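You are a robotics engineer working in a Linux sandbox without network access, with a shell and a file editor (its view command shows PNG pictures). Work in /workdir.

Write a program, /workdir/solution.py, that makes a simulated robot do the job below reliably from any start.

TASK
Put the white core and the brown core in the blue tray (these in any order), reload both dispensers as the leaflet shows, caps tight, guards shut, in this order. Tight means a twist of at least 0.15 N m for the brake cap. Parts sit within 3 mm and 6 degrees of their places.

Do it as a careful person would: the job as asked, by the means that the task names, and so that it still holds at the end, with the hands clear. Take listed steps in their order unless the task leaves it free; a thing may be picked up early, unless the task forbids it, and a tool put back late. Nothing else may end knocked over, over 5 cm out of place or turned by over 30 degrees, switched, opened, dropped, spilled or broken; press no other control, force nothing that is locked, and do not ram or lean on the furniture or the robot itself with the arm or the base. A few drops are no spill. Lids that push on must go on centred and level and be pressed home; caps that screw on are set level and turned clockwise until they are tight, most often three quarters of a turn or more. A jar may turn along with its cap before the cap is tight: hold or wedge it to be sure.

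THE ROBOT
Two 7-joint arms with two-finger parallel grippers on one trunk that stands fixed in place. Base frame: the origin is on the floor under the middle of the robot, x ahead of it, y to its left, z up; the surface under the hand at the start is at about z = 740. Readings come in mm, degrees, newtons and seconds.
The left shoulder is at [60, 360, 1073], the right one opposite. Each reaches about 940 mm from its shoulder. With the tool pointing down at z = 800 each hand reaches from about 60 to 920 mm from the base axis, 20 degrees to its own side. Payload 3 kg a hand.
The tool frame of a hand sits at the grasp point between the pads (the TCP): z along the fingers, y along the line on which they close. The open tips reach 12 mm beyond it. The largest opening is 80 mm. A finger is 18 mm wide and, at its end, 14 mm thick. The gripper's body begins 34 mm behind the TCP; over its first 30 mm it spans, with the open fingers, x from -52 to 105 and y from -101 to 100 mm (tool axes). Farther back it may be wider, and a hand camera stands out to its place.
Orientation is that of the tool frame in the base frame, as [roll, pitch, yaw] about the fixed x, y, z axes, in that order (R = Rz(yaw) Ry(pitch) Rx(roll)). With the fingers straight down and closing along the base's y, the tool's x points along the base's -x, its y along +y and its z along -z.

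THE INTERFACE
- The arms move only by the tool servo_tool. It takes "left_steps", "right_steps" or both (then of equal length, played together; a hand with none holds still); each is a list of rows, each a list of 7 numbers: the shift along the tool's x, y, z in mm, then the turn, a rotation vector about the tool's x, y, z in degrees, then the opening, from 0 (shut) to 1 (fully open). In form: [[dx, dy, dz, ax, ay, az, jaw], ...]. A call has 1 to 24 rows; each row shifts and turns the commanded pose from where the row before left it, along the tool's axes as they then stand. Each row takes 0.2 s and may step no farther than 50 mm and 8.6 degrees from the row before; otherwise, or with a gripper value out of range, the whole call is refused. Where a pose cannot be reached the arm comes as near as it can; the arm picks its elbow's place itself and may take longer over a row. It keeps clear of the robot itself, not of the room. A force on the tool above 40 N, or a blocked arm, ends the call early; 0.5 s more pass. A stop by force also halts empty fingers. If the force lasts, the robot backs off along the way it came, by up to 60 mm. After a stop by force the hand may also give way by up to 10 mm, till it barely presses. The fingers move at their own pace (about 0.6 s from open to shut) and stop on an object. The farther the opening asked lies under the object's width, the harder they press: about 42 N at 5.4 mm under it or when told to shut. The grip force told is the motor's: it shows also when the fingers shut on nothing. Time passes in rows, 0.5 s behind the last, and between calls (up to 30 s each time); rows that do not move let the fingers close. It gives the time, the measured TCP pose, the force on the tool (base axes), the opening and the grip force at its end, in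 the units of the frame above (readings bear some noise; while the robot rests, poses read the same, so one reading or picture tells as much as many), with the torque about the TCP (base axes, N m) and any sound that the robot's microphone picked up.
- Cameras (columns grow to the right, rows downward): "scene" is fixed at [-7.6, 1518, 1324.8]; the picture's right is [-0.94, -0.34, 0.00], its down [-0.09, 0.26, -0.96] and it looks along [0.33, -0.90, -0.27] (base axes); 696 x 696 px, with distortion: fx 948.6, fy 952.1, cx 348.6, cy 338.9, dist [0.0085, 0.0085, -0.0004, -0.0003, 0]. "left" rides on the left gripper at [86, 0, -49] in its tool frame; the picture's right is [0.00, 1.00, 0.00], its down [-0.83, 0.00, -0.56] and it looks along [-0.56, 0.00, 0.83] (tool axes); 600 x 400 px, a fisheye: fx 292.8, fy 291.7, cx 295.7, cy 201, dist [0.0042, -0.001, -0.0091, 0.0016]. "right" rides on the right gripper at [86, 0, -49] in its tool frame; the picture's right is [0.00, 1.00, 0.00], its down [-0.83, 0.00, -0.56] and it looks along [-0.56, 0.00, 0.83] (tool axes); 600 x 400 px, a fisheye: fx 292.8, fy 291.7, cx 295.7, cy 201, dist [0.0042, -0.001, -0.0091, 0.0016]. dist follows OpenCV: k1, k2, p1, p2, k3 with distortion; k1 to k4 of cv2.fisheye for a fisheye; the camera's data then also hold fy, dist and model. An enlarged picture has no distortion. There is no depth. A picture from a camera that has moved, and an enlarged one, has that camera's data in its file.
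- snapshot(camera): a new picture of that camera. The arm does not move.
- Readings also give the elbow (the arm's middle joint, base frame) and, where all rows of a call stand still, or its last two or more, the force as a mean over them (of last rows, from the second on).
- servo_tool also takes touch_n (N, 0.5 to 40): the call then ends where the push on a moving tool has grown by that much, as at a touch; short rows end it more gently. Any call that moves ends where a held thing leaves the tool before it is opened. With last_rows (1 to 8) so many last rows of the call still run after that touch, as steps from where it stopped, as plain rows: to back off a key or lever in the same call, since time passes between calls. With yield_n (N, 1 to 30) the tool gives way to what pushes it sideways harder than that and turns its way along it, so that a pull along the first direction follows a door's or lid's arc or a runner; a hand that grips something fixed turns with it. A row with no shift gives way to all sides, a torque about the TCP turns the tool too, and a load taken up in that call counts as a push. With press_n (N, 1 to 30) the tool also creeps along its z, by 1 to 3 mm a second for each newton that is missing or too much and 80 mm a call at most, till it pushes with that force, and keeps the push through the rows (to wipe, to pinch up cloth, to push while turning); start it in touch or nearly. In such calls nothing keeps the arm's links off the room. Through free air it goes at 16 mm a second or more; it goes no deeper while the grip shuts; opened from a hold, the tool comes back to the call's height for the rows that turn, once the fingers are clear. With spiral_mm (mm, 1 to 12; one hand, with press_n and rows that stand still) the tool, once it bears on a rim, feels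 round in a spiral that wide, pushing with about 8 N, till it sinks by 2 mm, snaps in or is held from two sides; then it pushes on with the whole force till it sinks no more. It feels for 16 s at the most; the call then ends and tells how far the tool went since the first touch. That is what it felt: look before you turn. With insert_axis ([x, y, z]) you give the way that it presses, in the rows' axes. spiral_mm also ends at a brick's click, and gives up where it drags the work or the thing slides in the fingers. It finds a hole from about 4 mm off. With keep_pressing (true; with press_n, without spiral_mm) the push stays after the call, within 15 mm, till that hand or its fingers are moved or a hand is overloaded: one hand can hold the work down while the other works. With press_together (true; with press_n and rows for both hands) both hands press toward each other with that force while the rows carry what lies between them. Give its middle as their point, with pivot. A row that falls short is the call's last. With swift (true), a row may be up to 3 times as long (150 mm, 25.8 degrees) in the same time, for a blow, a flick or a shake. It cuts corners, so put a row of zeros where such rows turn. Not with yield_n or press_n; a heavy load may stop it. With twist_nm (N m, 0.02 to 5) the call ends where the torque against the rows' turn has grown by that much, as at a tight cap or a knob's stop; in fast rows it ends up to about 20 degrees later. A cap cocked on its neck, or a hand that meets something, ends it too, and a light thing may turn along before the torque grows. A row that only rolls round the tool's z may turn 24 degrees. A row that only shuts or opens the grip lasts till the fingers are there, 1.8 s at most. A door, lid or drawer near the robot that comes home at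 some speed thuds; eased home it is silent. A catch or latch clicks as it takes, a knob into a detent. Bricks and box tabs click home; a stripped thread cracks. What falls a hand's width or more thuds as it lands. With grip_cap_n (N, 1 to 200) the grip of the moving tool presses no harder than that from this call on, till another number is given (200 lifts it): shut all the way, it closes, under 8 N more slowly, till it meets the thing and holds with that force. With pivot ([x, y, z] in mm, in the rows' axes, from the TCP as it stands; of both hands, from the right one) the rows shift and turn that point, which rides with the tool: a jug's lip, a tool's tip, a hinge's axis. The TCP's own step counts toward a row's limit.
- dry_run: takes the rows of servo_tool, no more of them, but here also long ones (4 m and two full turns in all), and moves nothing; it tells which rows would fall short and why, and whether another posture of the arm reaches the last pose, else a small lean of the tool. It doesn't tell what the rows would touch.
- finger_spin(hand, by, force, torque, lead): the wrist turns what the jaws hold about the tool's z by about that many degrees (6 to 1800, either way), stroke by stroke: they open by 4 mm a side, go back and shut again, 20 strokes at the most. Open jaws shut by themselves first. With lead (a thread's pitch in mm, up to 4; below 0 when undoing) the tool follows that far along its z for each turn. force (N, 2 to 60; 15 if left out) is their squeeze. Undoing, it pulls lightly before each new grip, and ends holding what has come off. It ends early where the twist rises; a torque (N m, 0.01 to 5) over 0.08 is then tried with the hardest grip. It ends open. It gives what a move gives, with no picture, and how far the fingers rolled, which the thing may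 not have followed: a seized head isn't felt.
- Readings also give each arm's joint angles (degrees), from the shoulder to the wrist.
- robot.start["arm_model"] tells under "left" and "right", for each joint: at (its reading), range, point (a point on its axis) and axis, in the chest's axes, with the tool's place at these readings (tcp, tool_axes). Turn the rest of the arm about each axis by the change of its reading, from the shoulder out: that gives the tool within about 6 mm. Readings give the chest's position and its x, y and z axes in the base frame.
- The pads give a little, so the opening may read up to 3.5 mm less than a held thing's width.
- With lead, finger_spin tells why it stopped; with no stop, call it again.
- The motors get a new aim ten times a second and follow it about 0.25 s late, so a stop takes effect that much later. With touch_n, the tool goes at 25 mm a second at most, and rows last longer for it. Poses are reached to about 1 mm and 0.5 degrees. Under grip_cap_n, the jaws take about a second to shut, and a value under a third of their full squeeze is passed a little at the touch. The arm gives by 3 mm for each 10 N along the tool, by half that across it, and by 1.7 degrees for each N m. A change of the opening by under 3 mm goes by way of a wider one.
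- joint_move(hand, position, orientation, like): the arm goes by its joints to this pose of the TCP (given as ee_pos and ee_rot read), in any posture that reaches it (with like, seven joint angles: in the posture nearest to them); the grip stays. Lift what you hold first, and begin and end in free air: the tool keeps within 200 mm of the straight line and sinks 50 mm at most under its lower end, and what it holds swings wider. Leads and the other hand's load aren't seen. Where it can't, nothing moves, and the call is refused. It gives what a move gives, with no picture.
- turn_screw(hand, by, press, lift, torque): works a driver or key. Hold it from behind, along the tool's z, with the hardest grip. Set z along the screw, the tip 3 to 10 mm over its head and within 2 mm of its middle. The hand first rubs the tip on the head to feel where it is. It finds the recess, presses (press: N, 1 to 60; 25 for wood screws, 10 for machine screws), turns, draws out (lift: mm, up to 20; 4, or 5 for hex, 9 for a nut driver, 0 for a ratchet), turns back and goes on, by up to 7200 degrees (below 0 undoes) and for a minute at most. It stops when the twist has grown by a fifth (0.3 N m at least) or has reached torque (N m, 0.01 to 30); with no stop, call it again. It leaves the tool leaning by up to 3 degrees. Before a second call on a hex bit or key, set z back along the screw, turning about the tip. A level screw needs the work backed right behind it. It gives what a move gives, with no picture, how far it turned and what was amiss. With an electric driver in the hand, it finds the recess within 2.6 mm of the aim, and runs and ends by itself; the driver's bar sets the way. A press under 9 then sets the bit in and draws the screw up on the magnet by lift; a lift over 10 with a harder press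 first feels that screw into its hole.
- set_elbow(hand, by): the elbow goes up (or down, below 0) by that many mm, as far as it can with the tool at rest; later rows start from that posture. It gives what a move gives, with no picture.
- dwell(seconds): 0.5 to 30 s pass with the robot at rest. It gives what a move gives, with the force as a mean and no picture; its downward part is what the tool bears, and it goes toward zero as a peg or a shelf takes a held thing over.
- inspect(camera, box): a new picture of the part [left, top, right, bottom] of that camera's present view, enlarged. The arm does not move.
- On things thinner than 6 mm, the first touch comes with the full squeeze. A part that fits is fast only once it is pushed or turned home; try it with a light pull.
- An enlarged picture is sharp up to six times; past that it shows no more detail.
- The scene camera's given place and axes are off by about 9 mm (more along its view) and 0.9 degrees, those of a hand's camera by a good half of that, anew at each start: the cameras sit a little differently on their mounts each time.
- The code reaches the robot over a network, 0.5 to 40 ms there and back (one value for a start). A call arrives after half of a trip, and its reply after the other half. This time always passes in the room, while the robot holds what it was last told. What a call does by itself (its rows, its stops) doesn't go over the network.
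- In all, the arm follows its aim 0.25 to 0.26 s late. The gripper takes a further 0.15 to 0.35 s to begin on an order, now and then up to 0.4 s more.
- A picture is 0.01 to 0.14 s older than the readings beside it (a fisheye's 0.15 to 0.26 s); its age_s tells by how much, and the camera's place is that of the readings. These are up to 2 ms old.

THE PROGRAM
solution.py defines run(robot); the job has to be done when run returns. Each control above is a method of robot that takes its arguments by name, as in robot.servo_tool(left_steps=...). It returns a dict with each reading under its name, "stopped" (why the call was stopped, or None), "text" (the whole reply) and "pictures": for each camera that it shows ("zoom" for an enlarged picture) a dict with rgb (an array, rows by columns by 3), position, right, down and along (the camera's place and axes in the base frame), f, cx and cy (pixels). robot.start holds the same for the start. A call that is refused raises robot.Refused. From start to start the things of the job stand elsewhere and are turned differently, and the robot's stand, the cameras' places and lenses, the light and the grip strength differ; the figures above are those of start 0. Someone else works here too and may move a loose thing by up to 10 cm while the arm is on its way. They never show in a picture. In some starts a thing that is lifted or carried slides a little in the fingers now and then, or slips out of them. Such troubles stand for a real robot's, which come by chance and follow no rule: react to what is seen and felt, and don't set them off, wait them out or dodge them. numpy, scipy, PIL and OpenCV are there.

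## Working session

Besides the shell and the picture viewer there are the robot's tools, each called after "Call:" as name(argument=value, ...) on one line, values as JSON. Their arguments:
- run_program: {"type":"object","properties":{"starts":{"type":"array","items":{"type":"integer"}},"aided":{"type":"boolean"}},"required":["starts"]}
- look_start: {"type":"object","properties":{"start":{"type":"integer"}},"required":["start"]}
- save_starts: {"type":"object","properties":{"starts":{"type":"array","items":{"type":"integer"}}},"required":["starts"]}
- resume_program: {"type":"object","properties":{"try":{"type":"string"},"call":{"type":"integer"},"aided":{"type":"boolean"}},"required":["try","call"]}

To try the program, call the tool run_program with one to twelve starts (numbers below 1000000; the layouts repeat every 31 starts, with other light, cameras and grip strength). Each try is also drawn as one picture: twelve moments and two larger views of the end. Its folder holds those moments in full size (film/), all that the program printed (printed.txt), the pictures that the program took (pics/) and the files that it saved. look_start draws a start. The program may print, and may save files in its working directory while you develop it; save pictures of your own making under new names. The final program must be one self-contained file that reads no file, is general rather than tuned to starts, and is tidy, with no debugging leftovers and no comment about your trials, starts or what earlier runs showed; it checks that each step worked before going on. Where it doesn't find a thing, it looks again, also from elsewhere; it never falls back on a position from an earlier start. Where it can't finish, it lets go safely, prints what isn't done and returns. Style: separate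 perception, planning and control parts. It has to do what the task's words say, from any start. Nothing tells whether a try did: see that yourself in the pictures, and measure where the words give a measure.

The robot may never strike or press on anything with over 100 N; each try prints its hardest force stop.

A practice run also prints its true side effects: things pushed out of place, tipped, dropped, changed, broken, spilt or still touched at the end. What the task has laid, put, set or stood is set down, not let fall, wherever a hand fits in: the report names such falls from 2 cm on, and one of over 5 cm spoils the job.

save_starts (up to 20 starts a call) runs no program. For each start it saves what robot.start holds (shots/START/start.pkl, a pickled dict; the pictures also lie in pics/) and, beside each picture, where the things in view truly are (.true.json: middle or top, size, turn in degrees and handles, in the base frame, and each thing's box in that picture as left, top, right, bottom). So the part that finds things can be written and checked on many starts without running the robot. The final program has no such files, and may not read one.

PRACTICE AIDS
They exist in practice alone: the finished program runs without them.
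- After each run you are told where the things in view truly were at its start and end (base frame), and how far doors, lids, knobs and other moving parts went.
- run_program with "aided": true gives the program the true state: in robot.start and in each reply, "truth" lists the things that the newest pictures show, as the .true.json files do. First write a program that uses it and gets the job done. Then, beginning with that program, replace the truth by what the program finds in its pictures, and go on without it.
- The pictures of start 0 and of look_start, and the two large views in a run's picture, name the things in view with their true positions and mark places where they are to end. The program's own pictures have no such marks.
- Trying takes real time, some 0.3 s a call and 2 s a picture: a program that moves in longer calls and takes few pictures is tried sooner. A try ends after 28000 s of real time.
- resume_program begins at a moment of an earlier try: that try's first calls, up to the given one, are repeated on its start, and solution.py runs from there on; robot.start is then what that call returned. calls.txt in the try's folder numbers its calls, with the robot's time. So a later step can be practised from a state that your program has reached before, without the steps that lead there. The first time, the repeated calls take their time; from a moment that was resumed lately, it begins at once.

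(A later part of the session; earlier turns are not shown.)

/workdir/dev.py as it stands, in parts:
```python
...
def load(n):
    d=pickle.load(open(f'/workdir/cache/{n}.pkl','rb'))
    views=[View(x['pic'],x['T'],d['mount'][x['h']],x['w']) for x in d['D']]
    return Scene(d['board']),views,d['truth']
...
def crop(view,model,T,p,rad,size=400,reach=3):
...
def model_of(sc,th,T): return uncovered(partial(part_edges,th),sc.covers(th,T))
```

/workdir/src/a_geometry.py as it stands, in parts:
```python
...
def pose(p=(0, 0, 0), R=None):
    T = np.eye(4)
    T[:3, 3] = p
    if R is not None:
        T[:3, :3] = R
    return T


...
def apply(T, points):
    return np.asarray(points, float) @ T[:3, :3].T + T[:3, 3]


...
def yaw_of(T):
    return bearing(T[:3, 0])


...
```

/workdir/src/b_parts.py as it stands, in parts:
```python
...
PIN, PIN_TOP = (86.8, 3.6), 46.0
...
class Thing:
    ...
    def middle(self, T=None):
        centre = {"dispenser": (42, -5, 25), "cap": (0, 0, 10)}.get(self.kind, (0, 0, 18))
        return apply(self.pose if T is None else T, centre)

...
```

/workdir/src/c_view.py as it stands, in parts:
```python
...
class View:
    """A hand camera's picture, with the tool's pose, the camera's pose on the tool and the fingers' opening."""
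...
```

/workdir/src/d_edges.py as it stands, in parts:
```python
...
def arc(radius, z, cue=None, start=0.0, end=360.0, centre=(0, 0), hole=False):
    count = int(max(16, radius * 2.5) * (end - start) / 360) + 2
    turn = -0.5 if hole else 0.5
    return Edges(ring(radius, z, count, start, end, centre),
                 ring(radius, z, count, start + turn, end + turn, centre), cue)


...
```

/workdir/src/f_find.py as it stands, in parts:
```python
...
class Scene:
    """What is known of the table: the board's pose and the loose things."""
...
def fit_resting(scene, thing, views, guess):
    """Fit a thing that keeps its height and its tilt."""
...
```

```bash
cd /workdir && grep -n "put the white" runs/025_start0/log.txt; awk '/put the white/{f=1} f' runs/025_start0/log.txt | head -150 | cut -c1-200
```

```text
54:  66.3 #38   > put the white core the tray
  66.3 #38   > put the white core the tray
  66.3 #38    > pick the white core [cost 4.9 spare 58 aside 0]
  96.2 #39     . R servo 23  [492.3 237.7 823.9] [-179.9   -0.1  -52.5] F [-0.7 -0.3 -0.1] w 15.7 
  96.2 #40     snap 18 right
  96.2 #40     see the white core: [519.4 263.1 751. ] yaw 122.0 tilt 0.0 | err [-0.6  0.1 -1. ] true tilt 0 moved [-0.3 -0.6  0. ]
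  97.3 #41     . R servo 2  [487.8 238.5 824. ] [-179.9   -0.1  -51.7] F [ 0.3  0.  -0.8] w 15.7 
  99.8 #42     . R servo 10 {'touch_n': 4.0} [487.1 238.4 776.9] [-179.9   -0.1  -51.7] F [ 0.7 -0.5 -0.2] w 15.7 
 101.2 #43     . R servo 2  [487.2 238.4 777.1] [-179.8   -0.1  -52.2] F [0.5 0.7 0.8] w 4.8 
 102.9 #44     . R servo 6  [486.5 238.1 822.7] [-179.9   -0.1  -52.2] F [-0.6  0.3  0. ] w 4.8 
 102.9 #44    > set_down right the tray
 108.3 #45     . R servo 22  [ 668.8 -454.   834.4] [-179.8    0.   154.3] F [ 0.1  0.2 -0.5] w 4.8 
 110.3 #46     . R servo 7 {'touch_n': 4.0} [ 666.2 -454.7  805.8] [-179.8    0.   154.3] F [-0.5 -0.1 -0.2] w 4.8 
 110.3 #46     > measure_load right the tray
 110.3 #47      snap 19 right
 110.3 #47      in hand share 0.81 n 135 moved [1.3 1.  0.2] the white core: [ 649.9 -489.9  779.9] yaw -31.6 tilt 0.1 | err [ 0.9  1.1 -0.1] true tilt 0
 110.3 #47      see the blue tray: [ 645.6 -441.9  739. ] yaw 94.2 tilt 0.0 | err [ 1.6  1.1 10. ] true tilt None moved [1.2 1.8 0. ]
 110.3 #47     > lower right [ 665.5 -454.5  768.8] the tray 0
 111.4 #48      . R servo 2  [ 665.  -454.6  799.6] [179.9  -0.2 154.4] F [-0.6 -0.2 -0.3] w 4.8 
 112.4 #49      . R servo 2  [ 665.7 -454.1  798.5] [-179.7    0.1  154.4] F [0.6 0.2 0.2] w 4.8 
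 113.3 #50      . R servo 2  [ 666.  -455.2  799.6] [-179.7    0.1  154.4] F [ 0.8  0.1 -0.3] w 4.8 
 114.2 #51      . R servo 2  [ 665.5 -454.   799.3] [-179.4   -0.2  153.9] F [-0.1 -0.1  0.1] w 4.8 
 115.2 #52      . R servo 2  [ 664.8 -454.1  799.4] [-179.8    0.1  154.4] F [-0.1  0.6 -0.2] w 4.8 
 117.4 #53      . R servo 9 {'touch_n': 4.0} [ 665.4 -455.   769.1] [-179.7    0.1  154.4] F [-0.6  0.  -0.1] w 4.8 stopped in row 9 (right hand): the force on the tool changed by as much as was asked
 118.6 #54     . R servo 2  [ 665.3 -454.9  769. ] [-179.7    0.1  154.4] F [0.1 0.5 0.7] w 15.6 
 120.1 #55     . R servo 5  [ 665.4 -454.7  810. ] [-179.7    0.1  154.4] F [-0.1 -0.4  0.2] w 15.6 
 120.1 #55     > check right the white core
 121.8 #56      . R servo 5  [ 682.6 -484.3  902.6] [179.9  -9.9 154.6] F [ 0.2 -0.1 -0.3] w 15.6 
 121.8 #57      snap 20 right
 121.8 #57      see the white core: [ 648.6 -491.   743. ] yaw -31.6 tilt 0.0 | err [ 0.6 -0.  -1. ] true tilt 0 moved [-0.5 -1.3  0. ]
 121.8 #57     = set_down True
 121.8 #57   > put the brown core the tray
 121.8 #57    > pick the brown core [cost 3.9 spare 72 aside 0]
 127.2 #58     . R servo 21  [ 479.5 -444.9  822.4] [179.9  -9.7 -80.5] F [ 0.6 -0.9 -0.4] w 15.6 
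 127.2 #59     snap 21 right
 127.2 #59     see the brown core: [ 440.1 -453.5  751. ] yaw 99.7 tilt 0.0 | err [-0.9  0.5 -1. ] true tilt 0 moved [-0.4  0.3  0. ]
 128.3 #60     . R servo 2  [ 480.5 -446.9  823.5] [180.  -10.2 -80.5] F [ 0.3  0.3 -0.3] w 15.6 
 130.8 #61     . R servo 10 {'touch_n': 4.0} [ 478.8 -447.7  781.2] [180.  -10.2 -80.5] F [0.7 0.9 0.2] w 15.6 
 132.1 #62     . R servo 2  [ 478.8 -447.6  781.5] [179.9 -10.2 -80. ] F [-0.2  1.2  1.2] w 4.7 
 133.9 #63     . R servo 6  [ 479.2 -446.9  827.7] [-180.   -10.2  -80. ] F [-0.3  0.8  0.4] w 4.7 
 133.9 #63    > set_down right the tray
 137.3 #64     . R servo 12  [ 670.8 -422.6  840.9] [ 179.8  -10.  -133.7] F [-0.3  0.2  0.4] w 4.7 
 139.4 #65     . R servo 8 {'touch_n': 4.0} [ 670.9 -423.7  808.4] [ 179.8  -10.  -133.7] F [-0.2 -0.3 -0.3] w 4.7 
 139.4 #65     > measure_load right the tray
 139.4 #66      snap 22 right
 139.4 #66      in hand share 0.97 n 144 moved [-1.  -0.5  0.1] the brown core: [ 641.5 -395.7  778.1] yaw 46.2 tilt 0.6 | err [-0.7  1.4 -0.9] true tilt 1
 139.4 #66      SEE-OTHER the white core: [ 646.8 -491.6  743. ] yaw -31.6 tilt 0.0 | err [-1.2 -0.6 -1. ] true tilt 0 moved [-1.8 -0.6  0. ]
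 139.4 #66      see the blue tray: [ 643.8 -442.4  739. ] yaw 94.2 tilt 0.0 | err [-0.2  0.6 10. ] true tilt None moved [-1.8 -0.6  0. ]
 139.4 #66     > lower right [ 670.  -422.7  772.9] the tray 0
 140.5 #67      . R servo 2  [ 670.2 -423.2  804. ] [ 179.5  -10.7 -133.6] F [ 0.3 -0.5 -0.9] w 4.7 
 141.4 #68      . R servo 2  [ 669.8 -422.5  802.9] [ 179.1  -10.4 -133.5] F [ 0.3  0.2 -0.2] w 4.7 
 143.7 #69      . R servo 9 {'touch_n': 4.0} [ 670.9 -422.8  773.3] [ 179.3  -10.1 -133.6] F [-0.2 -0.1  0.5] w 4.7 stopped in row 9 (right hand): the force on the tool changed by as much as was asked
 145.0 #70     . R servo 2  [ 670.9 -422.9  773.3] [ 179.3  -10.1 -133.6] F [0.2 0.  0.2] w 15.7 
 146.5 #71     . R servo 5  [ 670.3 -423.   812.9] [ 179.3  -10.1 -133.6] F [ 0.2 -0.3 -0.1] w 15.7 
 146.5 #71     > check right the brown core
 148.3 #72      . R servo 5  [ 667.9 -387.9  900.8] [ 179.9   -9.9 -133.7] F [0.4 0.3 0.4] w 15.7 
 148.3 #73      snap 23 right
 148.3 #73      see the brown core: [ 641.4 -394.7  743. ] yaw 46.2 tilt 0.0 | err [ 0.4  1.3 -1. ] true tilt 0 moved [ 1.2 -0.1  0. ]
 148.3 #73     = set_down True
 148.3 #73   > clear_nests
 148.3 #73   > put the teal dispenser its nest
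 148.3 #73    > pick the teal dispenser [cost 0.6 spare 31 aside 0]
 154.0 #74     . R servo 22  [ 442.5 -456.8  825.1] [-179.9    0.1   99.6] F [ 0.3 -0.7  0. ] w 23.7 
 154.0 #75     snap 24 right
 154.0 #75     see the teal dispenser: [ 441.2 -455.   739. ] yaw 100.5 tilt 0.0 guard 70 | err [ 1.1 -0.5 -6. ] true tilt 0 yaw err 0.5 moved [ 0.9 -0.3  0. ]
 155.0 #76     . R servo 2  [ 441.2 -454.9  825.1] [180.    0.1 100.7] F [-0.5  0.1  1.1] w 23.7 
 157.8 #77     . R servo 11 {'touch_n': 4.0} [ 439.9 -454.5  779.4] [-179.9    0.1  100.6] F [ 0.7 -0.6  0.1] w 23.7 
 159.1 #78     . R servo 2  [ 439.9 -454.5  779.3] [-179.9    0.1  100.6] F [-0.2  0.1  0.7] w 13.5 
 160.9 #79     . R servo 6  [ 439.9 -455.3  823.4] [-179.9    0.2  100.6] F [ 0.4  0.1 -0.1] w 13.5 
 160.9 #79    > set_down right its nest
 166.5 #80     . R servo 24  [ 581.8 -236.6  854.5] [-179.6    0.7  -81.5] F [-0.5  0.3 -1.3] w 13.5 
 169.7 #81     . R servo 13  [ 645.4 -136.4  854.6] [-179.6   -0.2   -0.3] F [ 0.  -0.3 -1.3] w 13.5 
 172.2 #82     . R servo 10 {'touch_n': 4.0} [ 643.4 -132.7  810.6] [180.    0.    0.1] F [-0.1  0.8 -0.6] w 13.5 
 172.2 #82     > measure_load right its nest
 172.2 #83      snap 25 right
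 172.2 #83      in hand share 0.88 n 158 moved [ 0.  -0.9  1.1] the teal dispenser: [ 642.8 -133.6  771.4] yaw -0.3 tilt 0.3 guard 70 | err [-0.9 -0.8 -5.8] true tilt 0 yaw err -0.3
 172.2 #83     > lower right [ 643.3 -133.8  790.4] its nest 0
 173.3 #84      . R servo 2  [ 642.6 -134.7  804.8] [180.    0.    0.1] F [-0.1  0.6 -1. ] w 13.5 
 174.3 #85      . R servo 2  [ 643.5 -134.1  804.3] [179.6  -0.1   0.6] F [ 0.4 -0.5 -0.5] w 13.5 
 175.3 #86      . R servo 2  [ 643.7 -134.   804.3] [179.8  -0.4   0.2] F [-0.1 -1.  -1.9] w 13.5 
 176.2 #87      . R servo 2  [ 643.7 -133.9  803.9] [179.8  -0.2   0.3] F [ 0.9  0.2 -0.7] w 13.5 
 177.2 #88      . R servo 2  [ 642.9 -133.   804.8] [-179.9   -0.1    0.7] F [-0.1  0.  -0.6] w 13.5 
 178.5 #89      . R servo 5 {'touch_n': 4.0} [ 642.7 -133.5  795.1] [-179.9   -0.1    0.6] F [ 1.1  0.  -1. ] w 13.5 stopped in row 4 (right hand): the force on the tool changed by as much as was aske
 184.9 #90      . R servo 5 {'press_n': 9.0, 'spiral_mm': 4.0, 'insert_axis': [-0.0017453283658983086, 0.00174532570761188, 0.9999969538288952]} [ 644.3 -136.   791.7] [-179.5   -0.4    0.8] F [-0.1  
 186.5 #91     . R servo 2  [ 644.3 -136.   791.7] [-179.5   -0.4    0.9] F [-0.1  0.5 -0.6] w 24.2 
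 188.0 #92     . R servo 5  [ 644.3 -136.   831.6] [-179.5   -0.4    0.9] F [0.1 0.2 0.2] w 24.2 
 188.0 #92     > check right the teal dispenser
 189.8 #93      . R servo 5  [ 646.4 -139.4  919.4] [-180.    -9.9    0.8] F [ 0.   0.1 -0.6] w 24.2 
 189.8 #94      snap 26 right
 189.8 #94      see the teal dispenser: [ 645.3 -135.   751.2] yaw -0.1 tilt 0.0 guard 70 | err [ 0.5 -0.  -5.8] true tilt 0 yaw err -0.1 moved [ 2.5 -0.2  0. ]
 189.8 #94     = set_down True
 189.8 #94   > clear_nests
 189.8 #94   > put the orange dispenser its nest
 189.8 #94    > pick the orange dispenser [cost 0.1 spare 121 aside 0]
 195.8 #95     . R servo 24  [ 390.4 -463.6 1025.5] [-179.9   -0.3 -172.5] F [-0.2  0.5 -1.4] w 24.2 
 196.8 #96     . R servo 2  [ 379.4 -479.1 1029.9] [-179.9    0.1  180. ] F [-0.3  0.  -0.1] w 24.2 
 200.9 #97     . L servo 13  [518.9 264.2 821.9] [-179.9   -0.1  122. ] F [ 0.7  0.4 -0.9] w 24.4 
 200.9 #98     snap 27 left
 200.9 #98     see the orange dispenser: [518.5 263.5 739. ] yaw 121.2 tilt 0.0 guard 70 | err [ 0.6 -0.7 -6. ] true tilt 0 yaw err 0.2 moved [-0.7  0.3  0. ]
 202.0 #99     . L servo 2  [518.5 263.2 823.1] [-179.9   -0.1  121.2] F [ 0.3  0.8 -0.5] w 24.4 
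 204.5 #100    . L servo 10 {'touch_n': 4.0} [518.6 262.7 778.5] [179.7   0.  121.2] F [-0.6 -0.5  0.1] w 24.4 
 205.9 #101    . L servo 2  [518.6 262.6 778.5] [179.7  -0.1 121.2] F [0.5 0.2 0.2] w 13.1 
 207.6 #102    . L servo 6  [517.4 262.5 823.6] [179.7   0.  121.2] F [ 0.  -0.5 -1. ] w 13.1 
 207.6 #102   > set_down left its nest
 211.1 #103    . L servo 20  [600.2 126.  850.8] [-180.     0.2   41.5] F [-0.3 -1.2 -0.7] w 0.0 stopped in row 14 (left hand): the held thing left the tool; the commanded pose is now the measured one
 211.1 #103    ! set_down Dropped it slipped out of the fingers
 211.1 #103   > let_go the orange dispenser True
 212.4 #104    . L servo 2  [600.1 127.3 851.1] [-180.     0.2   41.9] F [ 0.1 -0.2  0.1] w 24.1 
 215.3 #105   . L servo 8  [610.5 145.5 981.3] [179.7 -10.1  15. ] F [-0.9 -0.4  0.5] w 79.0 
 215.3 #106   snap 28 left
 219.3 #107   . L servo 16  [646.2 125.3 982.3] [179.9 -10.5 115.1] F [ 0.5 -1.1 -0.5] w 79.0 
 219.3 #108   snap 29 left
 223.5 #109   . L servo 16  [657.  165.8 980.6] [-179.7  -10.2 -145.3] F [-0.5 -0.6 -0.1] w 79.0 
 223.5 #110   snap 30 left
 223.5 #110   guard the teal dispenser 64.6
 223.5 #110   guard the orange dispenser 71.4
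 223.5 #110   see the orange dispenser: [579.9 164.8 751.5] yaw 88.8 tilt 5.8 guard 71 | err [-0.5 -1.3 -4.9] true tilt 6 yaw err 0.8 
 223.5 #110   > pick the orange dispenser [cost 0.1 spare 114 aside 0]
 231.7 #111    . L servo 21  [581.6 167.1 827.3] [-176.2    4.1   88.7] F [-0.4  1.2 -0.2] w 24.3 
 231.7 #112    snap 31 left
 231.7 #112    see the orange dispenser: [580.1 164.9 751.5] yaw 88.8 tilt 5.8 guard 71 | err [-0.3 -1.2 -4.9] true tilt 6 yaw err 0.8 moved [0.2 0.1 0. ]
 232.8 #113    . L servo 2  [583.2 167.8 827.4] [-176.4    4.6   88.8] F [ 0.1 -0.4  1. ] w 24.3 
 235.2 #114    . L servo 9 {'touch_n': 4.0} [582.8 167.5 790. ] [-176.2    4.1   88.8] F [-0.6  0.2  0. ] w 24.3 
 236.7 #115    . L servo 2  [582.9 167.6 789.9] [-176.1    4.1   88.8] F [-0.8  0.  -0.2] w 13.5 
 238.4 #116    . L servo 6  [583.7 169.3 835.4] [-176.1    4.2   88.8] F [ 0.4 -0.4 -1.4] w 13.5 
 238.4 #116   > set_down left its nest
 242.8 #117    . L servo 17  [643.   55.2 849.9] [180.   -0.1   0.2] F [ 0.2  0.  -1.4] w 13.5 
 245.3 #118    . L servo 10 {'touch_n': 4.0} [643.5  54.8 809.3] [180.   -0.2   0.2] F [0.3 0.7 0.7] w 13.5 
 245.3 #118    > measure_load left its nest
 245.3 #119     snap 32 left
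 245.3 #119     in hand share 0.85 n 147 moved [-0.7  0.1  0.4] the orange dispenser: [642.9  54.9 771.1] yaw 0.3 tilt 0.4 guard 71 | err [-0.7  0.1 -5.2] true tilt 0 yaw err 0.3
 245.3 #119    > lower left [643.3  55.2 789.4] its nest 0
 246.5 #120     . L servo 2  [643.5  55.1 803.8] [-179.8   -0.5   -0.3] F [-0.3 -0.2 -0.8] w 13.5 
 248.0 #121     . L servo 5 {'touch_n': 4.0} [643.5  54.7 790.9] [179.7  -0.6  -0.3] F [-0.5 -0.5 -0.1] w 13.5 stopped in row 5 (left hand): the force on the tool changed by as much as was asked; the 
 249.1 #122    . L servo 2  [643.5  54.7 790.9] [179.7  -0.6  -0.3] F [ 0.  -0.2 -0.2] w 24.6 
 250.6 #123    . L servo 5  [643.1  54.9 831. ] [179.7  -0.6  -0.3] F [-0.4  0.1  0.2] w 24.6 
 250.6 #123    > check left the orange dispenser
 252.3 #124     . L servo 5  [644.7  51.2 920.2] [179.9  -9.9  -0.2] F [-0.3 -0.3  0.4] w 24.6 
 252.3 #125     snap 33 left
 252.3 #125     guard the teal dispenser 63.8
 252.3 #125     see the orange dispenser: [643.1  54.9 751.2] yaw -0.0 tilt 0.0 guard 71 | err [-0.7  0.9 -5.8] true tilt 0 yaw err -0.0 moved [ 0.2 -0.3  0. ]
 252.3 #125    = set_down True
 252.3 #125  > put the black roller its place on the pin
 252.3 #125   > pick_lying the black roller
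 252.3 #125    > pick the black roller [cost 7.3 spare 46 aside 0]
 258.4 #126     . L servo 24  [ 393.6  460.5 1024.3] [-180.    -0.4  172.1] F [-0.2  0.3 -0.5] w 24.6 
 259.3 #127     . L servo 2  [ 381.1  479.  1029.3] [179.9   0.1 179.9] F [-1.   0.1 -0.8] w 24.6 
 264.9 #128     . R servo 24  [571.5  29.8 824.8] [179.7  -0.1  -1.5] F [-0.2  0.6  0.5] w 27.2 
 266.0 #129     . R servo 3  [572.5  30.2 824.5] [179.8  -0.2  -1.8] F [0.2 0.  0.5] w 27.2 
 266.0 #130     snap 34 right
 266.0 #130     see the black roller: [544.7  31.4 747.5] yaw -2.1 tilt 90.0 | err [ 0.7 -1.2 -0.5] true tilt 90 moved [ 0.5 -0.6  0. ]
```

```bash
cd /workdir && cat > lg.sh <<'EOF'
#!/bin/sh
# lg.sh RUN FROM TO : compact log between two call numbers
awk -v a=$2 -v b=$3 '{n=substr($2,2)+0} n>=a && n<=b' /workdir/runs/$1/log.txt | sed "s/the force on the tool changed by as much as was asked/TOUCH/; s/; the commanded pose is now the measured one//; s/stopped in row/row/; s/(right hand)://; s/(left hand)://; s/{'touch_n': \(.*\)\.0}/t\1/; s/, 'insert_axis': [^}]*//; s/servo //; s/  */ /g" | cut -c1-${4:-230}
EOF
chmod +x lg.sh; ./lg.sh 025_start0 131 200
```

```text
 267.1 #131 . R 2 [572.5 30.1 824.5] [-179.7 0. -1.8] F [ 0.4 -0.3 0.5] w 27.2 
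 270.9 #132 . R 16 t4 [572.8 31.2 752.4] [179.9 0.2 -2.3] F [-0.5 -0.2 0.4] w 27.2 row 16 TOUCH; the commanded pose now lies on the row's line, as far along as the tool got
 272.1 #133 . R 2 [572.9 31.3 752.5] [179.9 0.2 -2.3] F [ 0.2 -0.1 0.7] w 14.8 
 273.8 #134 . R 6 [572.7 31.7 797.1] [179.9 0.2 -2.3] F [ 0. -0.4 -0.9] w 14.8 
 278.5 #135 . R 20 [500.3 -0.7 869.2] [179.6 44.8 -89.9] F [ 0.6 0.3 -0.2] w 14.8 
 279.5 #136 . R 2 [499.6 0.2 869.2] [-179.8 44.9 -90. ] F [0.5 0.6 0.1] w 14.8 
 284.4 #137 . L 20 [500.1 98.5 960.1] [179.7 45. 89.9] F [ 0.8 -0.6 0.2] w 33.3 
 285.9 #138 . L 5 [498.8 44.9 907.5] [179.7 45.4 89.9] F [0.2 0.4 0.5] w 33.3 
 288.0 #139 . L 8 t4 [500.3 20.6 881.7] [-179.7 45.5 90.2] F [ 0.2 -0.4 -0.3] w 33.3 
 289.4 #140 . L 2 [500. 20.6 881.8] [-179.4 45.1 90.4] F [-2.1 -0.1 0.2] w 15.4 
 290.7 #141 . R 2 [499.8 0.4 869.3] [-179.7 44.9 -90. ] F [ 0.9 -0.7 0. ] w 26.9 
 292.7 #142 . R 7 [499.4 -62.4 933. ] [-179.7 44.9 -90. ] F [0.1 0.9 0.8] w 26.9 
 292.7 #142 > set_down left its place on the pin
 292.7 #142 = set_down False
 292.7 #142 > set_down left a free place
 298.0 #143 . R 20 [ 377.7 -480.8 1028.2] [179.9 -0.1 179.7] F [-1.3 -0.9 -0.6] w 26.9 
 302.6 #144 . L 20 [511.3 113.6 841.4] [179.9 -0.2 18.6] F [-0.2 0. 0.2] w 15.1 
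 306.0 #145 . L 14 t4 [509.9 113.3 781.3] [-179.6 -0.1 18.6] F [ 0.1 -0.1 -0.2] w 15.1 
 306.0 #145 > measure_load left a free place
 306.0 #146 snap 35 left
 306.0 #146 in hand share 1.00 n 49 moved [-1.2 -1.2 -0.5] the black roller: [508.1 112.7 750. ] yaw 18.1 tilt 0.6 | err [-0.7 -0.2 -1. ] true tilt 0
 306.0 #146 > lower left [511.4 114.5 770.4] a free place 0
 307.1 #147 . L 2 [511. 115.8 774.6] [180. -1.1 18.6] F [-0.8 0.5 0.3] w 15.1 
 308.0 #148 . L 2 [511.6 113.7 775.4] [-179.4 -0.6 18.4] F [-0.3 0.1 -0.8] w 15.1 
 308.9 #149 . L 2 [511.6 115.2 775.4] [180. -0.7 18.4] F [-1.2 0.3 0.3] w 15.1 
 309.9 #150 . L 2 [510.9 113.7 775.3] [-179.5 -0.7 18.9] F [ 0.2 -0.5 0.2] w 15.1 
 310.8 #151 . L 2 [511.5 115.2 775.3] [-180. -0.7 18.4] F [-0.1 0.2 -0.6] w 15.1 
 312.0 #152 . L 3 t4 [511.6 113.3 770.7] [-179.6 -0.7 18.4] F [0.8 0.6 0.3] w 15.1 row 3 TOUCH; the commanded pose now lies on the row's line, as far along as the tool got
 313.3 #153 . L 2 [511.3 113.3 770.7] [180. -0.7 18.4] F [0. 0.2 0.3] w 27.1 
 314.9 #154 . L 5 [511.5 112.6 810.5] [180. -0.7 18.4] F [-0.4 -0.2 -0.3] w 27.1 
 314.9 #154 > check left the black roller
 316.7 #155 . L 5 [472.4 100.7 900.7] [-179.8 -10. 18.4] F [-0.2 0. 0.1] w 27.1 
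 316.7 #156 snap 36 left
 316.7 #156 see the black roller: [509.8 113.2 739. ] yaw 18.1 tilt 0.0 | err [-1.2 0.2 -1. ] true tilt 0 moved [-0.2 -0.8 0. ]
 316.7 #156 = set_down True
 316.7 #156 > pick the black roller [cost 1.9 spare 69 aside 0]
 322.9 #157 . L 24 [ 379.8 481.4 1028.6] [180. 0. 179.8] F [ 0. -0.6 -0.5] w 27.1 
 327.8 #158 . R 20 [510.3 113.6 820.2] [ 180. 0. -162.] F [-0.3 -0.9 0. ] w 26.9 
 327.8 #159 snap 37 right
 327.8 #159 see the black roller: [511.3 113.6 739. ] yaw 18.1 tilt 0.0 | err [ 0.3 0.6 -1. ] true tilt 0 moved [1.6 0.4 0. ]
 328.8 #160 . R 2 [511.4 114.1 821.1] [ 180. 0. -162.] F [-0.6 -1.1 -0.7] w 26.9 
 331.8 #161 . R 12 t4 [511.2 112.5 769.5] [ 180. 0. -162.] F [-0.5 -0.6 0.1] w 26.9 
 333.1 #162 . R 2 [511.3 112.5 769.5] [ 180. 0. -161.5] F [-0.3 -0.7 0.5] w 15.3 
 334.9 #163 . R 6 [511.5 112.7 814.4] [ 180. 0. -161.5] F [-0.4 0.5 -0.2] w 15.3 
 334.9 #163 > set_down right its place on the pin
 338.9 #164 . R 16 [ 730.7 -132.6 841.5] [179.9 -0.1 -54.3] F [-0.4 -1.1 0.5] w 15.3 
 339.8 #165 . R 2 t4 [ 732. -131.7 837.8] [179.9 -0.1 -53.9] F [-0.6 -0.3 0. ] w 15.3 
 339.8 #165 > measure_load right its place on the pin
 339.8 #166 snap 38 right
 339.8 #166 in hand share 1.00 n 49 moved [-1. 0.3 -0.4] the black roller: [ 730.7 -131.2 806.9] yaw 125.9 tilt 0.3 | err [-1.2 0.8 -1.1] true tilt 0
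 339.8 #166 > lower right [ 733.3 -131.9 794.1] its place on the pin 0
 341.0 #167 . R 2 [ 733. -132.7 832.8] [-179.6 -0.2 -53.9] F [-0.4 0. -0.9] w 15.3 
 341.9 #168 . R 2 [ 733.8 -131.2 833.8] [179.8 -0.6 -53.9] F [-0.6 0.8 -1.4] w 15.3 
 342.8 #169 . R 2 [ 733.2 -132.5 832.8] [179.9 -0.1 -53.9] F [-0.7 0.4 -1. ] w 15.3 
 343.8 #170 . R 2 [ 733.8 -131.1 833.8] [-179.7 -0.7 -53.9] F [ 0.1 0.2 -0.4] w 15.3 
 344.7 #171 . R 2 [ 732.7 -131.7 832.9] [179.9 -0.1 -53.9] F [-0.2 0.1 0. ] w 15.3 
 345.9 #172 . R 10 t4 [ 733.5 -131.1 827.5] [179.9 -0.1 -53.9] F [ 0.1 0.9 -0.4] w 15.3 row 3 TOUCH; the commanded pose now lies on the row's line, as far along as the tool got
 363.0 #173 . R 5 {'press_n': 9.0, 'spiral_mm': 4.0} [ 734.6 -131.2 828.4] [-179.8 0. -53.4] F [-2.3 1. 7.8] w 15.3 
 368.8 #174 . R 24 [ 730.5 -131.9 837.8] [-179.9 -0.3 126.2] F [-0.2 -0.4 -1.1] w 15.3 
 369.9 #175 . R 3 [ 730.4 -131.7 837.6] [-179.9 -0.3 125.7] F [ 0.4 -0.4 -0.6] w 15.3 
 370.9 #176 . R 2 t4 [ 730.9 -131.3 838.9] [-179.9 -0.3 126.2] F [-0.5 1.1 0.5] w 15.3 
 370.9 #176 > measure_load right its place on the pin
 370.9 #177 snap 39 right
 370.9 #177 in hand share 0.94 n 47 moved [ 0. -0. 0.2] the black roller: [ 732. -131.8 808.3] yaw -54.0 tilt 0.4 | err [ 1. -0.7 -1.7] true tilt 0
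 370.9 #177 > lower right [ 731. -131.2 793.9] its place on the pin 0
 371.9 #178 . R 2 [ 731.9 -130.9 832.4] [-180. -0.7 126.2] F [ 0.1 0.1 -0.1] w 15.3 
 372.8 #179 . R 2 [ 730.2 -131.5 832.6] [-180. -0.7 126.3] F [-0.3 -0.3 0. ] w 15.3 
 373.8 #180 . R 2 [ 730.4 -130.7 833. ] [179.8 -0.3 126.2] F [ 0.1 -1.6 -0.4] w 15.3 
 374.7 #181 . R 2 [ 731.6 -130.5 833. ] [179.8 -0.3 126.2] F [ 0. -0.6 0.4] w 15.3 
 375.7 #182 . R 2 [ 731.2 -131.7 833. ] [-179.9 -1. 126.2] F [ 0.4 -0.3 -0.6] w 15.3 
 376.8 #183 . R 10 t4 [ 731.1 -131.9 828.6] [-179.9 -1. 126.2] F [-0.3 0.6 1.6] w 15.3 row 3 TOUCH; the commanded pose now lies on the row's line, as far along as the tool got
 386.3 #184 . R 5 {'press_n': 9.0, 'spiral_mm': 4.0} [ 734.5 -129.2 813.4] [-179.4 -0.7 126.4] F [-1. -1. 0.5] w 15.3 row 5 it sank and bears again, or is held from two sides
 388.5 #185 . R 6 [ 730.4 -131.9 841.4] [179.8 -0.6 125.8] F [ 0.6 -0.5 -0.3] w 15.3 
 389.5 #186 . R 2 t4 [ 730.9 -130.5 838.3] [179.8 -0.6 126.3] F [-0.9 0.2 0.1] w 15.3 
 389.5 #186 > measure_load right its place on the pin
 389.5 #187 snap 40 right
 389.5 #187 in hand share 1.00 n 50 moved [-0.1 0.1 0.1] the black roller: [ 732. -130.6 807.8] yaw -53.9 tilt 0.4 | err [ 0.9 -0.5 -1.2] true tilt 1
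 389.5 #187 > lower right [ 731.2 -131.5 793.8] its place on the pin 0
 390.6 #188 . R 2 [ 731.4 -132. 832.9] [179.6 -1.1 126.4] F [-0.5 0.9 0.1] w 15.3 
 391.5 #189 . R 2 [ 730.8 -130.9 832.6] [179.6 -1.1 126.3] F [ 0.7 0. -1. ] w 15.3 
 392.5 #190 . R 2 [ 731.3 -132. 832.4] [-179.7 -0.7 126.3] F [0.5 0. 0.2] w 15.3 
 393.4 #191 . R 2 [ 731.8 -130.7 832.2] [179.6 -1.1 126.3] F [ 0.2 0.6 -0.2] w 15.3 
 394.3 #192 . R 2 [ 731.3 -132. 833.5] [179.6 -1.1 126.3] F [ 0.2 -0.2 -1.1] w 15.3 
 395.5 #193 . R 10 t4 [ 731.6 -131.8 828.6] [179.6 -1.1 126.3] F [ 0.8 -0.6 -0.1] w 15.3 row 3 TOUCH; the commanded pose now lies on the row's line, as far along as the tool got
 405.6 #194 . R 5 {'press_n': 9.0, 'spiral_mm': 4.0} [ 732.3 -128.4 813. ] [-179.6 -0.7 126.2] F [-0.5 -0.6 -0.9] w 15.3 row 5 it sank and bears again, or is held from two sides
 411.4 #195 . R 24 [ 732.9 -130.2 841.2] [-179.9 -1. -54. ] F [-0.1 0.5 0.4] w 15.3 
 412.5 #196 . R 3 [ 733. -130.3 841.3] [-179.9 -1. -53.7] F [-0.1 0.4 0.2] w 15.3 
 413.5 #197 . R 2 t4 [ 734. -132.3 837.6] [179.5 -1. -54.3] F [ 0.4 0.1 -0.6] w 15.3 
 413.5 #197 > measure_load right its place on the pin
 413.5 #198 snap 41 right
 413.5 #198 in hand share 1.00 n 50 moved [-0.1 -0.1 -0.2] the black roller: [ 732.7 -132.5 806.9] yaw 125.5 tilt 0.5 | err [-1.1 0.6 -1.1] true tilt 1
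 413.5 #198 > lower right [ 733.2 -131.5 793.9] its place on the pin 0
 414.6 #199 . R 2 [ 733.2 -130.8 833.8] [-179.9 -1.1 -54.2] F [-0.2 -1.2 -0.5] w 15.3 
 415.5 #200 . R 2 [ 732.6 -132.3 832.6] [-179.8 -0.6 -54.2] F [0. 0.4 0.6] w 15.3 
```

View /workdir/runs/025_start0/film.png

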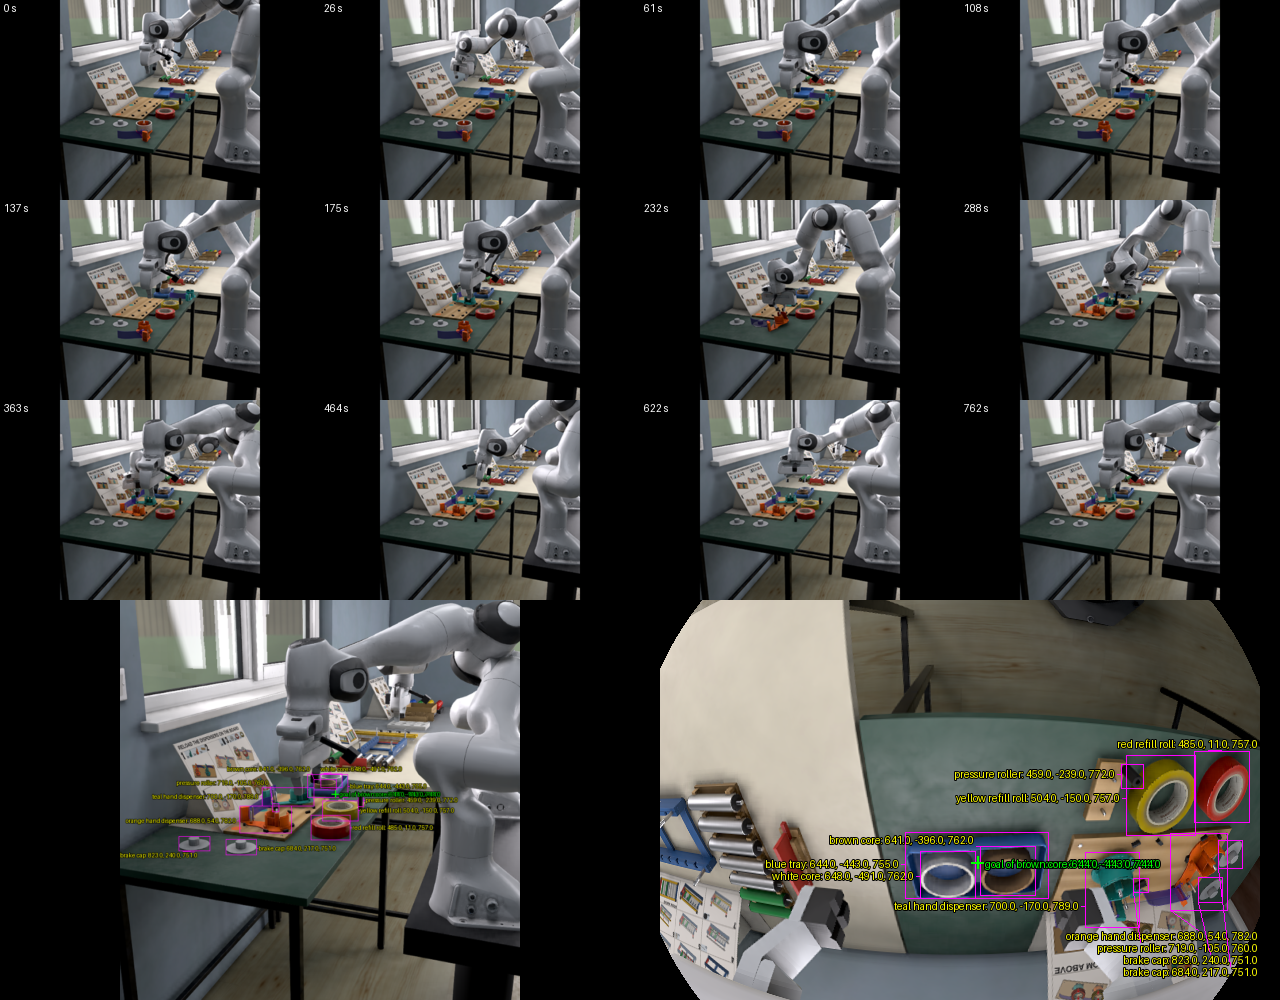

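```bash
cd /workdir && export OMP_NUM_THREADS=1 OPENBLAS_NUM_THREADS=1 && cat >> dev.py <<'EOF'
def snaps(run):
    out=[]
    with open(f'/workdir/runs/{run}/snaps.pkl','rb') as f:
        while True:
            try: out.append(pickle.load(f))
            except EOFError: return out
def view_of(s,mount=None):
    p=dict(s['pic']); p['rgb']=cv2.imdecode(p['png'],1); return View(p,s['T'],s['mount'] if mount is None else mount,s['w'])
def scene_of(s):
    sc=Scene(s['state']['board'])
    for t,d in zip(sc.things,s['state']['things']):
        t.pose,t.guard,t.held,t.done=d['pose'],d['guard'],d['held'],d['done']; t.base=None if d['base'] is None else sc.things[d['base']]
        if t.pose is not None: t.last_seen=t.middle()
    return sc
EOF
cat mont.py | head -20; ./lg.sh 025_start0 201 240 170
cat > t14.py <<'EOF'
from dev import *
S=snaps('025_start0'); ims=[]
for i in (26,38,39,40,41,42):
    s=S[i]; v=view_of(s); sc=scene_of(s); d=sc.dispensers[0]
    f=fit_resting(sc,d,[v],d.pose)
    print(i,d.pose[:3,3],f.pose[:3,3],yaw_of(f.pose),f.share,f.count,apply(f.pose,(*PIN,46)),[(t['centre'],t['yaw']) for t in s['truth'] if t['name']=='teal hand dispenser'])
    ims.append(crop(v,lambda T,v:model_of(sc,d,T)(T,v)+[arc(3,PIN_TOP,centre=PIN)],f.pose,apply(d.pose,(*PIN,40)),70,420))
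cv2.imwrite('v/a.png',np.vstack([np.hstack(ims[:3]),np.hstack(ims[3:])]))
EOF
python t14.py
```

```text
import sys,cv2,numpy as np
def mont(files,cols,out,scale=1.0,label=True):
    ims=[cv2.imread(f) if isinstance(f,str) else f for f in files]
    ims=[cv2.resize(i,None,fx=scale,fy=scale,interpolation=cv2.INTER_AREA if scale<1 else cv2.INTER_CUBIC) for i in ims]
    h=max(i.shape[0] for i in ims); w=max(i.shape[1] for i in ims)
    rows=(len(ims)+cols-1)//cols
    M=np.zeros((rows*h,cols*w,3),np.uint8)
    for k,i in enumerate(ims):
        r,c=divmod(k,cols); M[r*h:r*h+i.shape[0],c*w:c*w+i.shape[1]]=i
        if label and isinstance(files[k],str): cv2.putText(M,files[k][-28:],(c*w+3,r*h+12),0,0.4,(0,255,255),1)
    cv2.imwrite(out,M)
if __name__=='__main__':
    mont(sys.argv[4:],int(sys.argv[2]),sys.argv[1],float(sys.argv[3]))
 416.4 #201 . R 2 [ 733. -130.8 832.7] [179.6 -0.9 -54.2] F [ 0.2 0. -0.7] w 15.3 
 417.4 #202 . R 2 [ 733.3 -131.7 832.4] [-179.9 -1.1 -54.2] F [-0.3 -1.2 0.1] w 15.3 
 418.5 #203 . R 10 t4 [ 733.2 -131.6 828.8] [-179.9 -1.1 -54.2] F [0.2 0.4 0.8] w 15.3 row 3 TOUCH; the commanded pose now lies on the row's line, as far along as the too
 435.6 #204 . R 5 {'press_n': 9.0, 'spiral_mm': 4.0} [ 733.5 -131.9 828.6] [-179.4 -0.7 -53.8] F [0.6 1.7 6.9] w 15.3 
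 435.6 #204 ! set_down Trouble it does not go into its place on the pin
 435.6 #204 > let_go the black roller False
 435.6 #204 > set_down right a free place
 441.4 #205 . R 19 [511.3 114.4 837.7] [-179.5 -1.2 -162. ] F [ 0.5 -0.2 -0.3] w 15.3 
 444.5 #206 . R 13 t4 [508.7 113.8 778.7] [-180. -0.7 -162. ] F [-0.3 1.4 -0.3] w 15.3 
 444.5 #206 > measure_load right a free place
 444.5 #207 snap 42 right
 444.5 #207 in hand share 0.94 n 47 moved [-0.3 -0.1 0.3] the black roller: [508.8 114.8 748.3] yaw 17.8 tilt 0.9 | err [ 0.1 0.8 -0.7] true tilt 1
 444.5 #207 > lower right [509.5 112.9 769.4] a free place 0
 445.6 #208 . R 2 [509.9 112.7 774.3] [ 180. 0.1 -162. ] F [0.2 0.4 0.9] w 15.3 
 446.5 #209 . R 2 [509.7 112.8 775.3] [ 180. 0.1 -162. ] F [-0.4 0. -0.3] w 15.3 
 447.7 #210 . R 4 t4 [508.7 113.9 769.5] [ 180. 0.1 -162. ] F [0. 0.9 0.7] w 15.3 row 4 TOUCH; the commanded pose now lies on the row's line, as far along as the tool got
 449.1 #211 . R 2 [508.7 113.9 769.5] [ 180. 0.1 -162. ] F [-0.7 0.1 -0.8] w 27.3 
 450.6 #212 . R 5 [509.4 113.9 809.8] [ 180. 0.1 -162. ] F [ 0.3 -0.2 -0.4] w 27.3 
 450.6 #212 > check right the black roller
 452.4 #213 . R 5 [546.4 125.9 900.1] [-179.9 -10.1 -162. ] F [ 0.2 -1.1 0.2] w 27.3 
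 452.4 #214 snap 43 right
 452.4 #214 see the black roller: [509.5 113.5 739. ] yaw 17.8 tilt 0.0 | err [ 0.5 -0.5 -1. ] true tilt 0 moved [-0.5 -0.5 0. ]
 452.4 #214 = set_down True
 457.4 #215 . R 18 [ 381.6 -479. 1026.2] [ 179.9 0. -179.8] F [-0.1 -0.2 -0.1] w 27.3 
 463.6 #216 . L 24 [480.1 126.4 984.3] [-180. -9.7 13.7] F [ 0.7 -0.1 0.1] w 79.7 
 464.5 #217 . L 2 [482.4 111.2 982.9] [-180. -9.8 6.4] F [0.4 0.3 0.1] w 79.7 
 464.5 #218 snap 44 left
 468.7 #219 . L 16 [517.2 87.8 979.7] [179.6 -9.9 106.2] F [0.4 0.3 0.7] w 79.7 
 468.7 #220 snap 45 left
 472.8 #221 . L 16 [533.4 124.8 981.5] [ 179.7 -10. -153.8] F [-0.2 0.4 -0.1] w 79.7 
 472.8 #222 snap 46 left
 472.8 #222 guard the teal dispenser 94.3
 472.8 #222 see the black roller: [508.6 114. 739. ] yaw 0.0 tilt 0.0 | err [-0.4 -0. -1. ] true tilt 0 
 472.8 #222 > pick the black roller [cost 1.9 spare 68 aside 0]
 478.5 #223 . L 12 [ 379.7 481.2 1027.7] [-179.7 0. -179.9] F [0.4 0.6 0.5] w 79.7 
 483.0 #224 . R 18 [507.8 113.2 823.2] [-179.9 0. -162.2] F [-0.5 -0.1 0. ] w 27.3 
 483.0 #225 snap 47 right
 483.0 #225 see the black roller: [509.4 114.7 739. ] yaw 0.0 tilt 0.0 | err [ 0.4 0.7 -1. ] true tilt 0 moved [0.8 0.8 0. ]
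 484.1 #226 . R 2 [510.1 115.2 823.8] [-179.9 0.1 -162.2] F [-0.6 -0.3 -0.4] w 27.3 
 487.2 #227 . R 13 t4 [508.8 115.5 770. ] [ 179.8 0.1 -161.8] F [-0.1 0.3 0.8] w 27.3 
 488.6 #228 . R 2 [508.9 115. 769.9] [ 179.8 0.1 -161.8] F [-0.2 -0.9 -0.3] w 15.3 
 490.3 #229 . R 6 [508.3 114.2 815.1] [ 179.8 0.1 -161.8] F [-0.6 0.1 -0.3] w 15.3 
 490.3 #229 > set_down right its place on the pin
 494.7 #230 . R 17 [ 733.5 -131.4 841.1] [180. 0.3 -54.2] F [ 0.4 0. -0.3] w 15.3 
 495.7 #231 . R 2 t4 [ 733.1 -132. 838.2] [-180. 0.3 -53.7] F [-0.3 -0.3 -0.6] w 15.3 
 495.7 #231 > measure_load right its place on the pin
 495.7 #232 snap 48 right
 495.7 #232 in hand share 1.00 n 52 moved [-1.1 -0.2 -0.2] the black roller: [ 731.8 -131.8 807.1] yaw 108.2 tilt 0.5 | err [-1.1 0.1 -1.9] true tilt 0
 495.7 #232 > lower right [ 733.3 -131.5 794.3] its place on the pin 0
 496.8 #233 . R 2 [ 732.8 -131.2 833.4] [179.8 -0.2 -53.7] F [1.2 0.4 0.1] w 15.3 
 497.7 #234 . R 2 [ 733.7 -131.4 832.6] [179.8 -0.2 -53.7] F [-0.5 0.6 0.4] w 15.3 
 498.7 #235 . R 2 [ 733.7 -131.4 834.1] [-179.7 -0.3 -53.7] F [ 0.2 0. -0.4] w 15.3 
 499.6 #236 . R 2 [ 732.5 -131.5 832.8] [-179.7 -0.4 -53.7] F [-0.5 0.6 0.2] w 15.3 
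 500.5 #237 . R 2 [ 734. -132.3 833. ] [180. 0.3 -53.7] F [ 1.1 -0.1 -0.7] w 15.3 
 501.6 #238 . R 10 t4 [ 733.9 -132.6 829. ] [179.9 0.3 -53.7] F [1. 0.5 1.1] w 15.3 row 3 TOUCH; the commanded pose now lies on the row's line, as far along as the tool g
 518.8 #239 . R 5 {'press_n': 9.0, 'spiral_mm': 4.0} [ 733.7 -131. 829.1] [-180. 0. -53.6] F [-2. -0.1 6. ] w 15.3 
 520.9 #240 . R 6 [ 733.5 -131.3 838.3] [-180. -0.1 -53.6] F [-0.1 -0.1 -0.6] w 15.3 
26 [ 642.83 -134.74  751.23] [ 645.35 -134.96  751.23] -0.09612484826434813 0.8933333333333333 268 [ 732.15 -131.5   797.23] [([689.0, -135.0, 782.0], -90.0)]
38 [ 645.35 -134.96  751.23] [ 642.96 -135.11  751.23] 0.05734674382674002 0.8085106382978723 228 [ 729.76 -131.42  797.23] [([689.0, -135.0, 782.0], -90.0)]
39 [ 645.35 -134.96  751.23] [ 646.54 -152.78  751.23] 10.469668933538985 0.3256578947368421 99 [ 731.24 -133.47  797.23] [([692.0, -141.0, 786.0], -79.0)]
40 [ 645.35 -134.96  751.23] [ 639.87 -142.26  751.23] 6.783752810100555 0.13915857605177995 43 [ 725.63 -128.43  797.23] [([692.0, -142.0, 786.0], -78.0)]
41 [ 645.35 -134.96  751.23] [ 644.63 -145.49  751.23] 6.8870092494768755 0.321656050955414 101 [ 730.37 -131.51  797.23] [([690.0, -139.0, 786.0], -81.0)]Traceback (most recent call last):
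  File "/workdir/t14.py", line 6, in <module>
    print(i,d.pose[:3,3],f.pose[:3,3],yaw_of(f.pose),f.share,f.count,apply(f.pose,(*PIN,46)),[(t['centre'],t['yaw']) for t in s['truth'] if t['name']=='teal hand dispenser'])
                         ~~~~~~^^^^^^
TypeError: 'NoneType' object is not subscriptable
```

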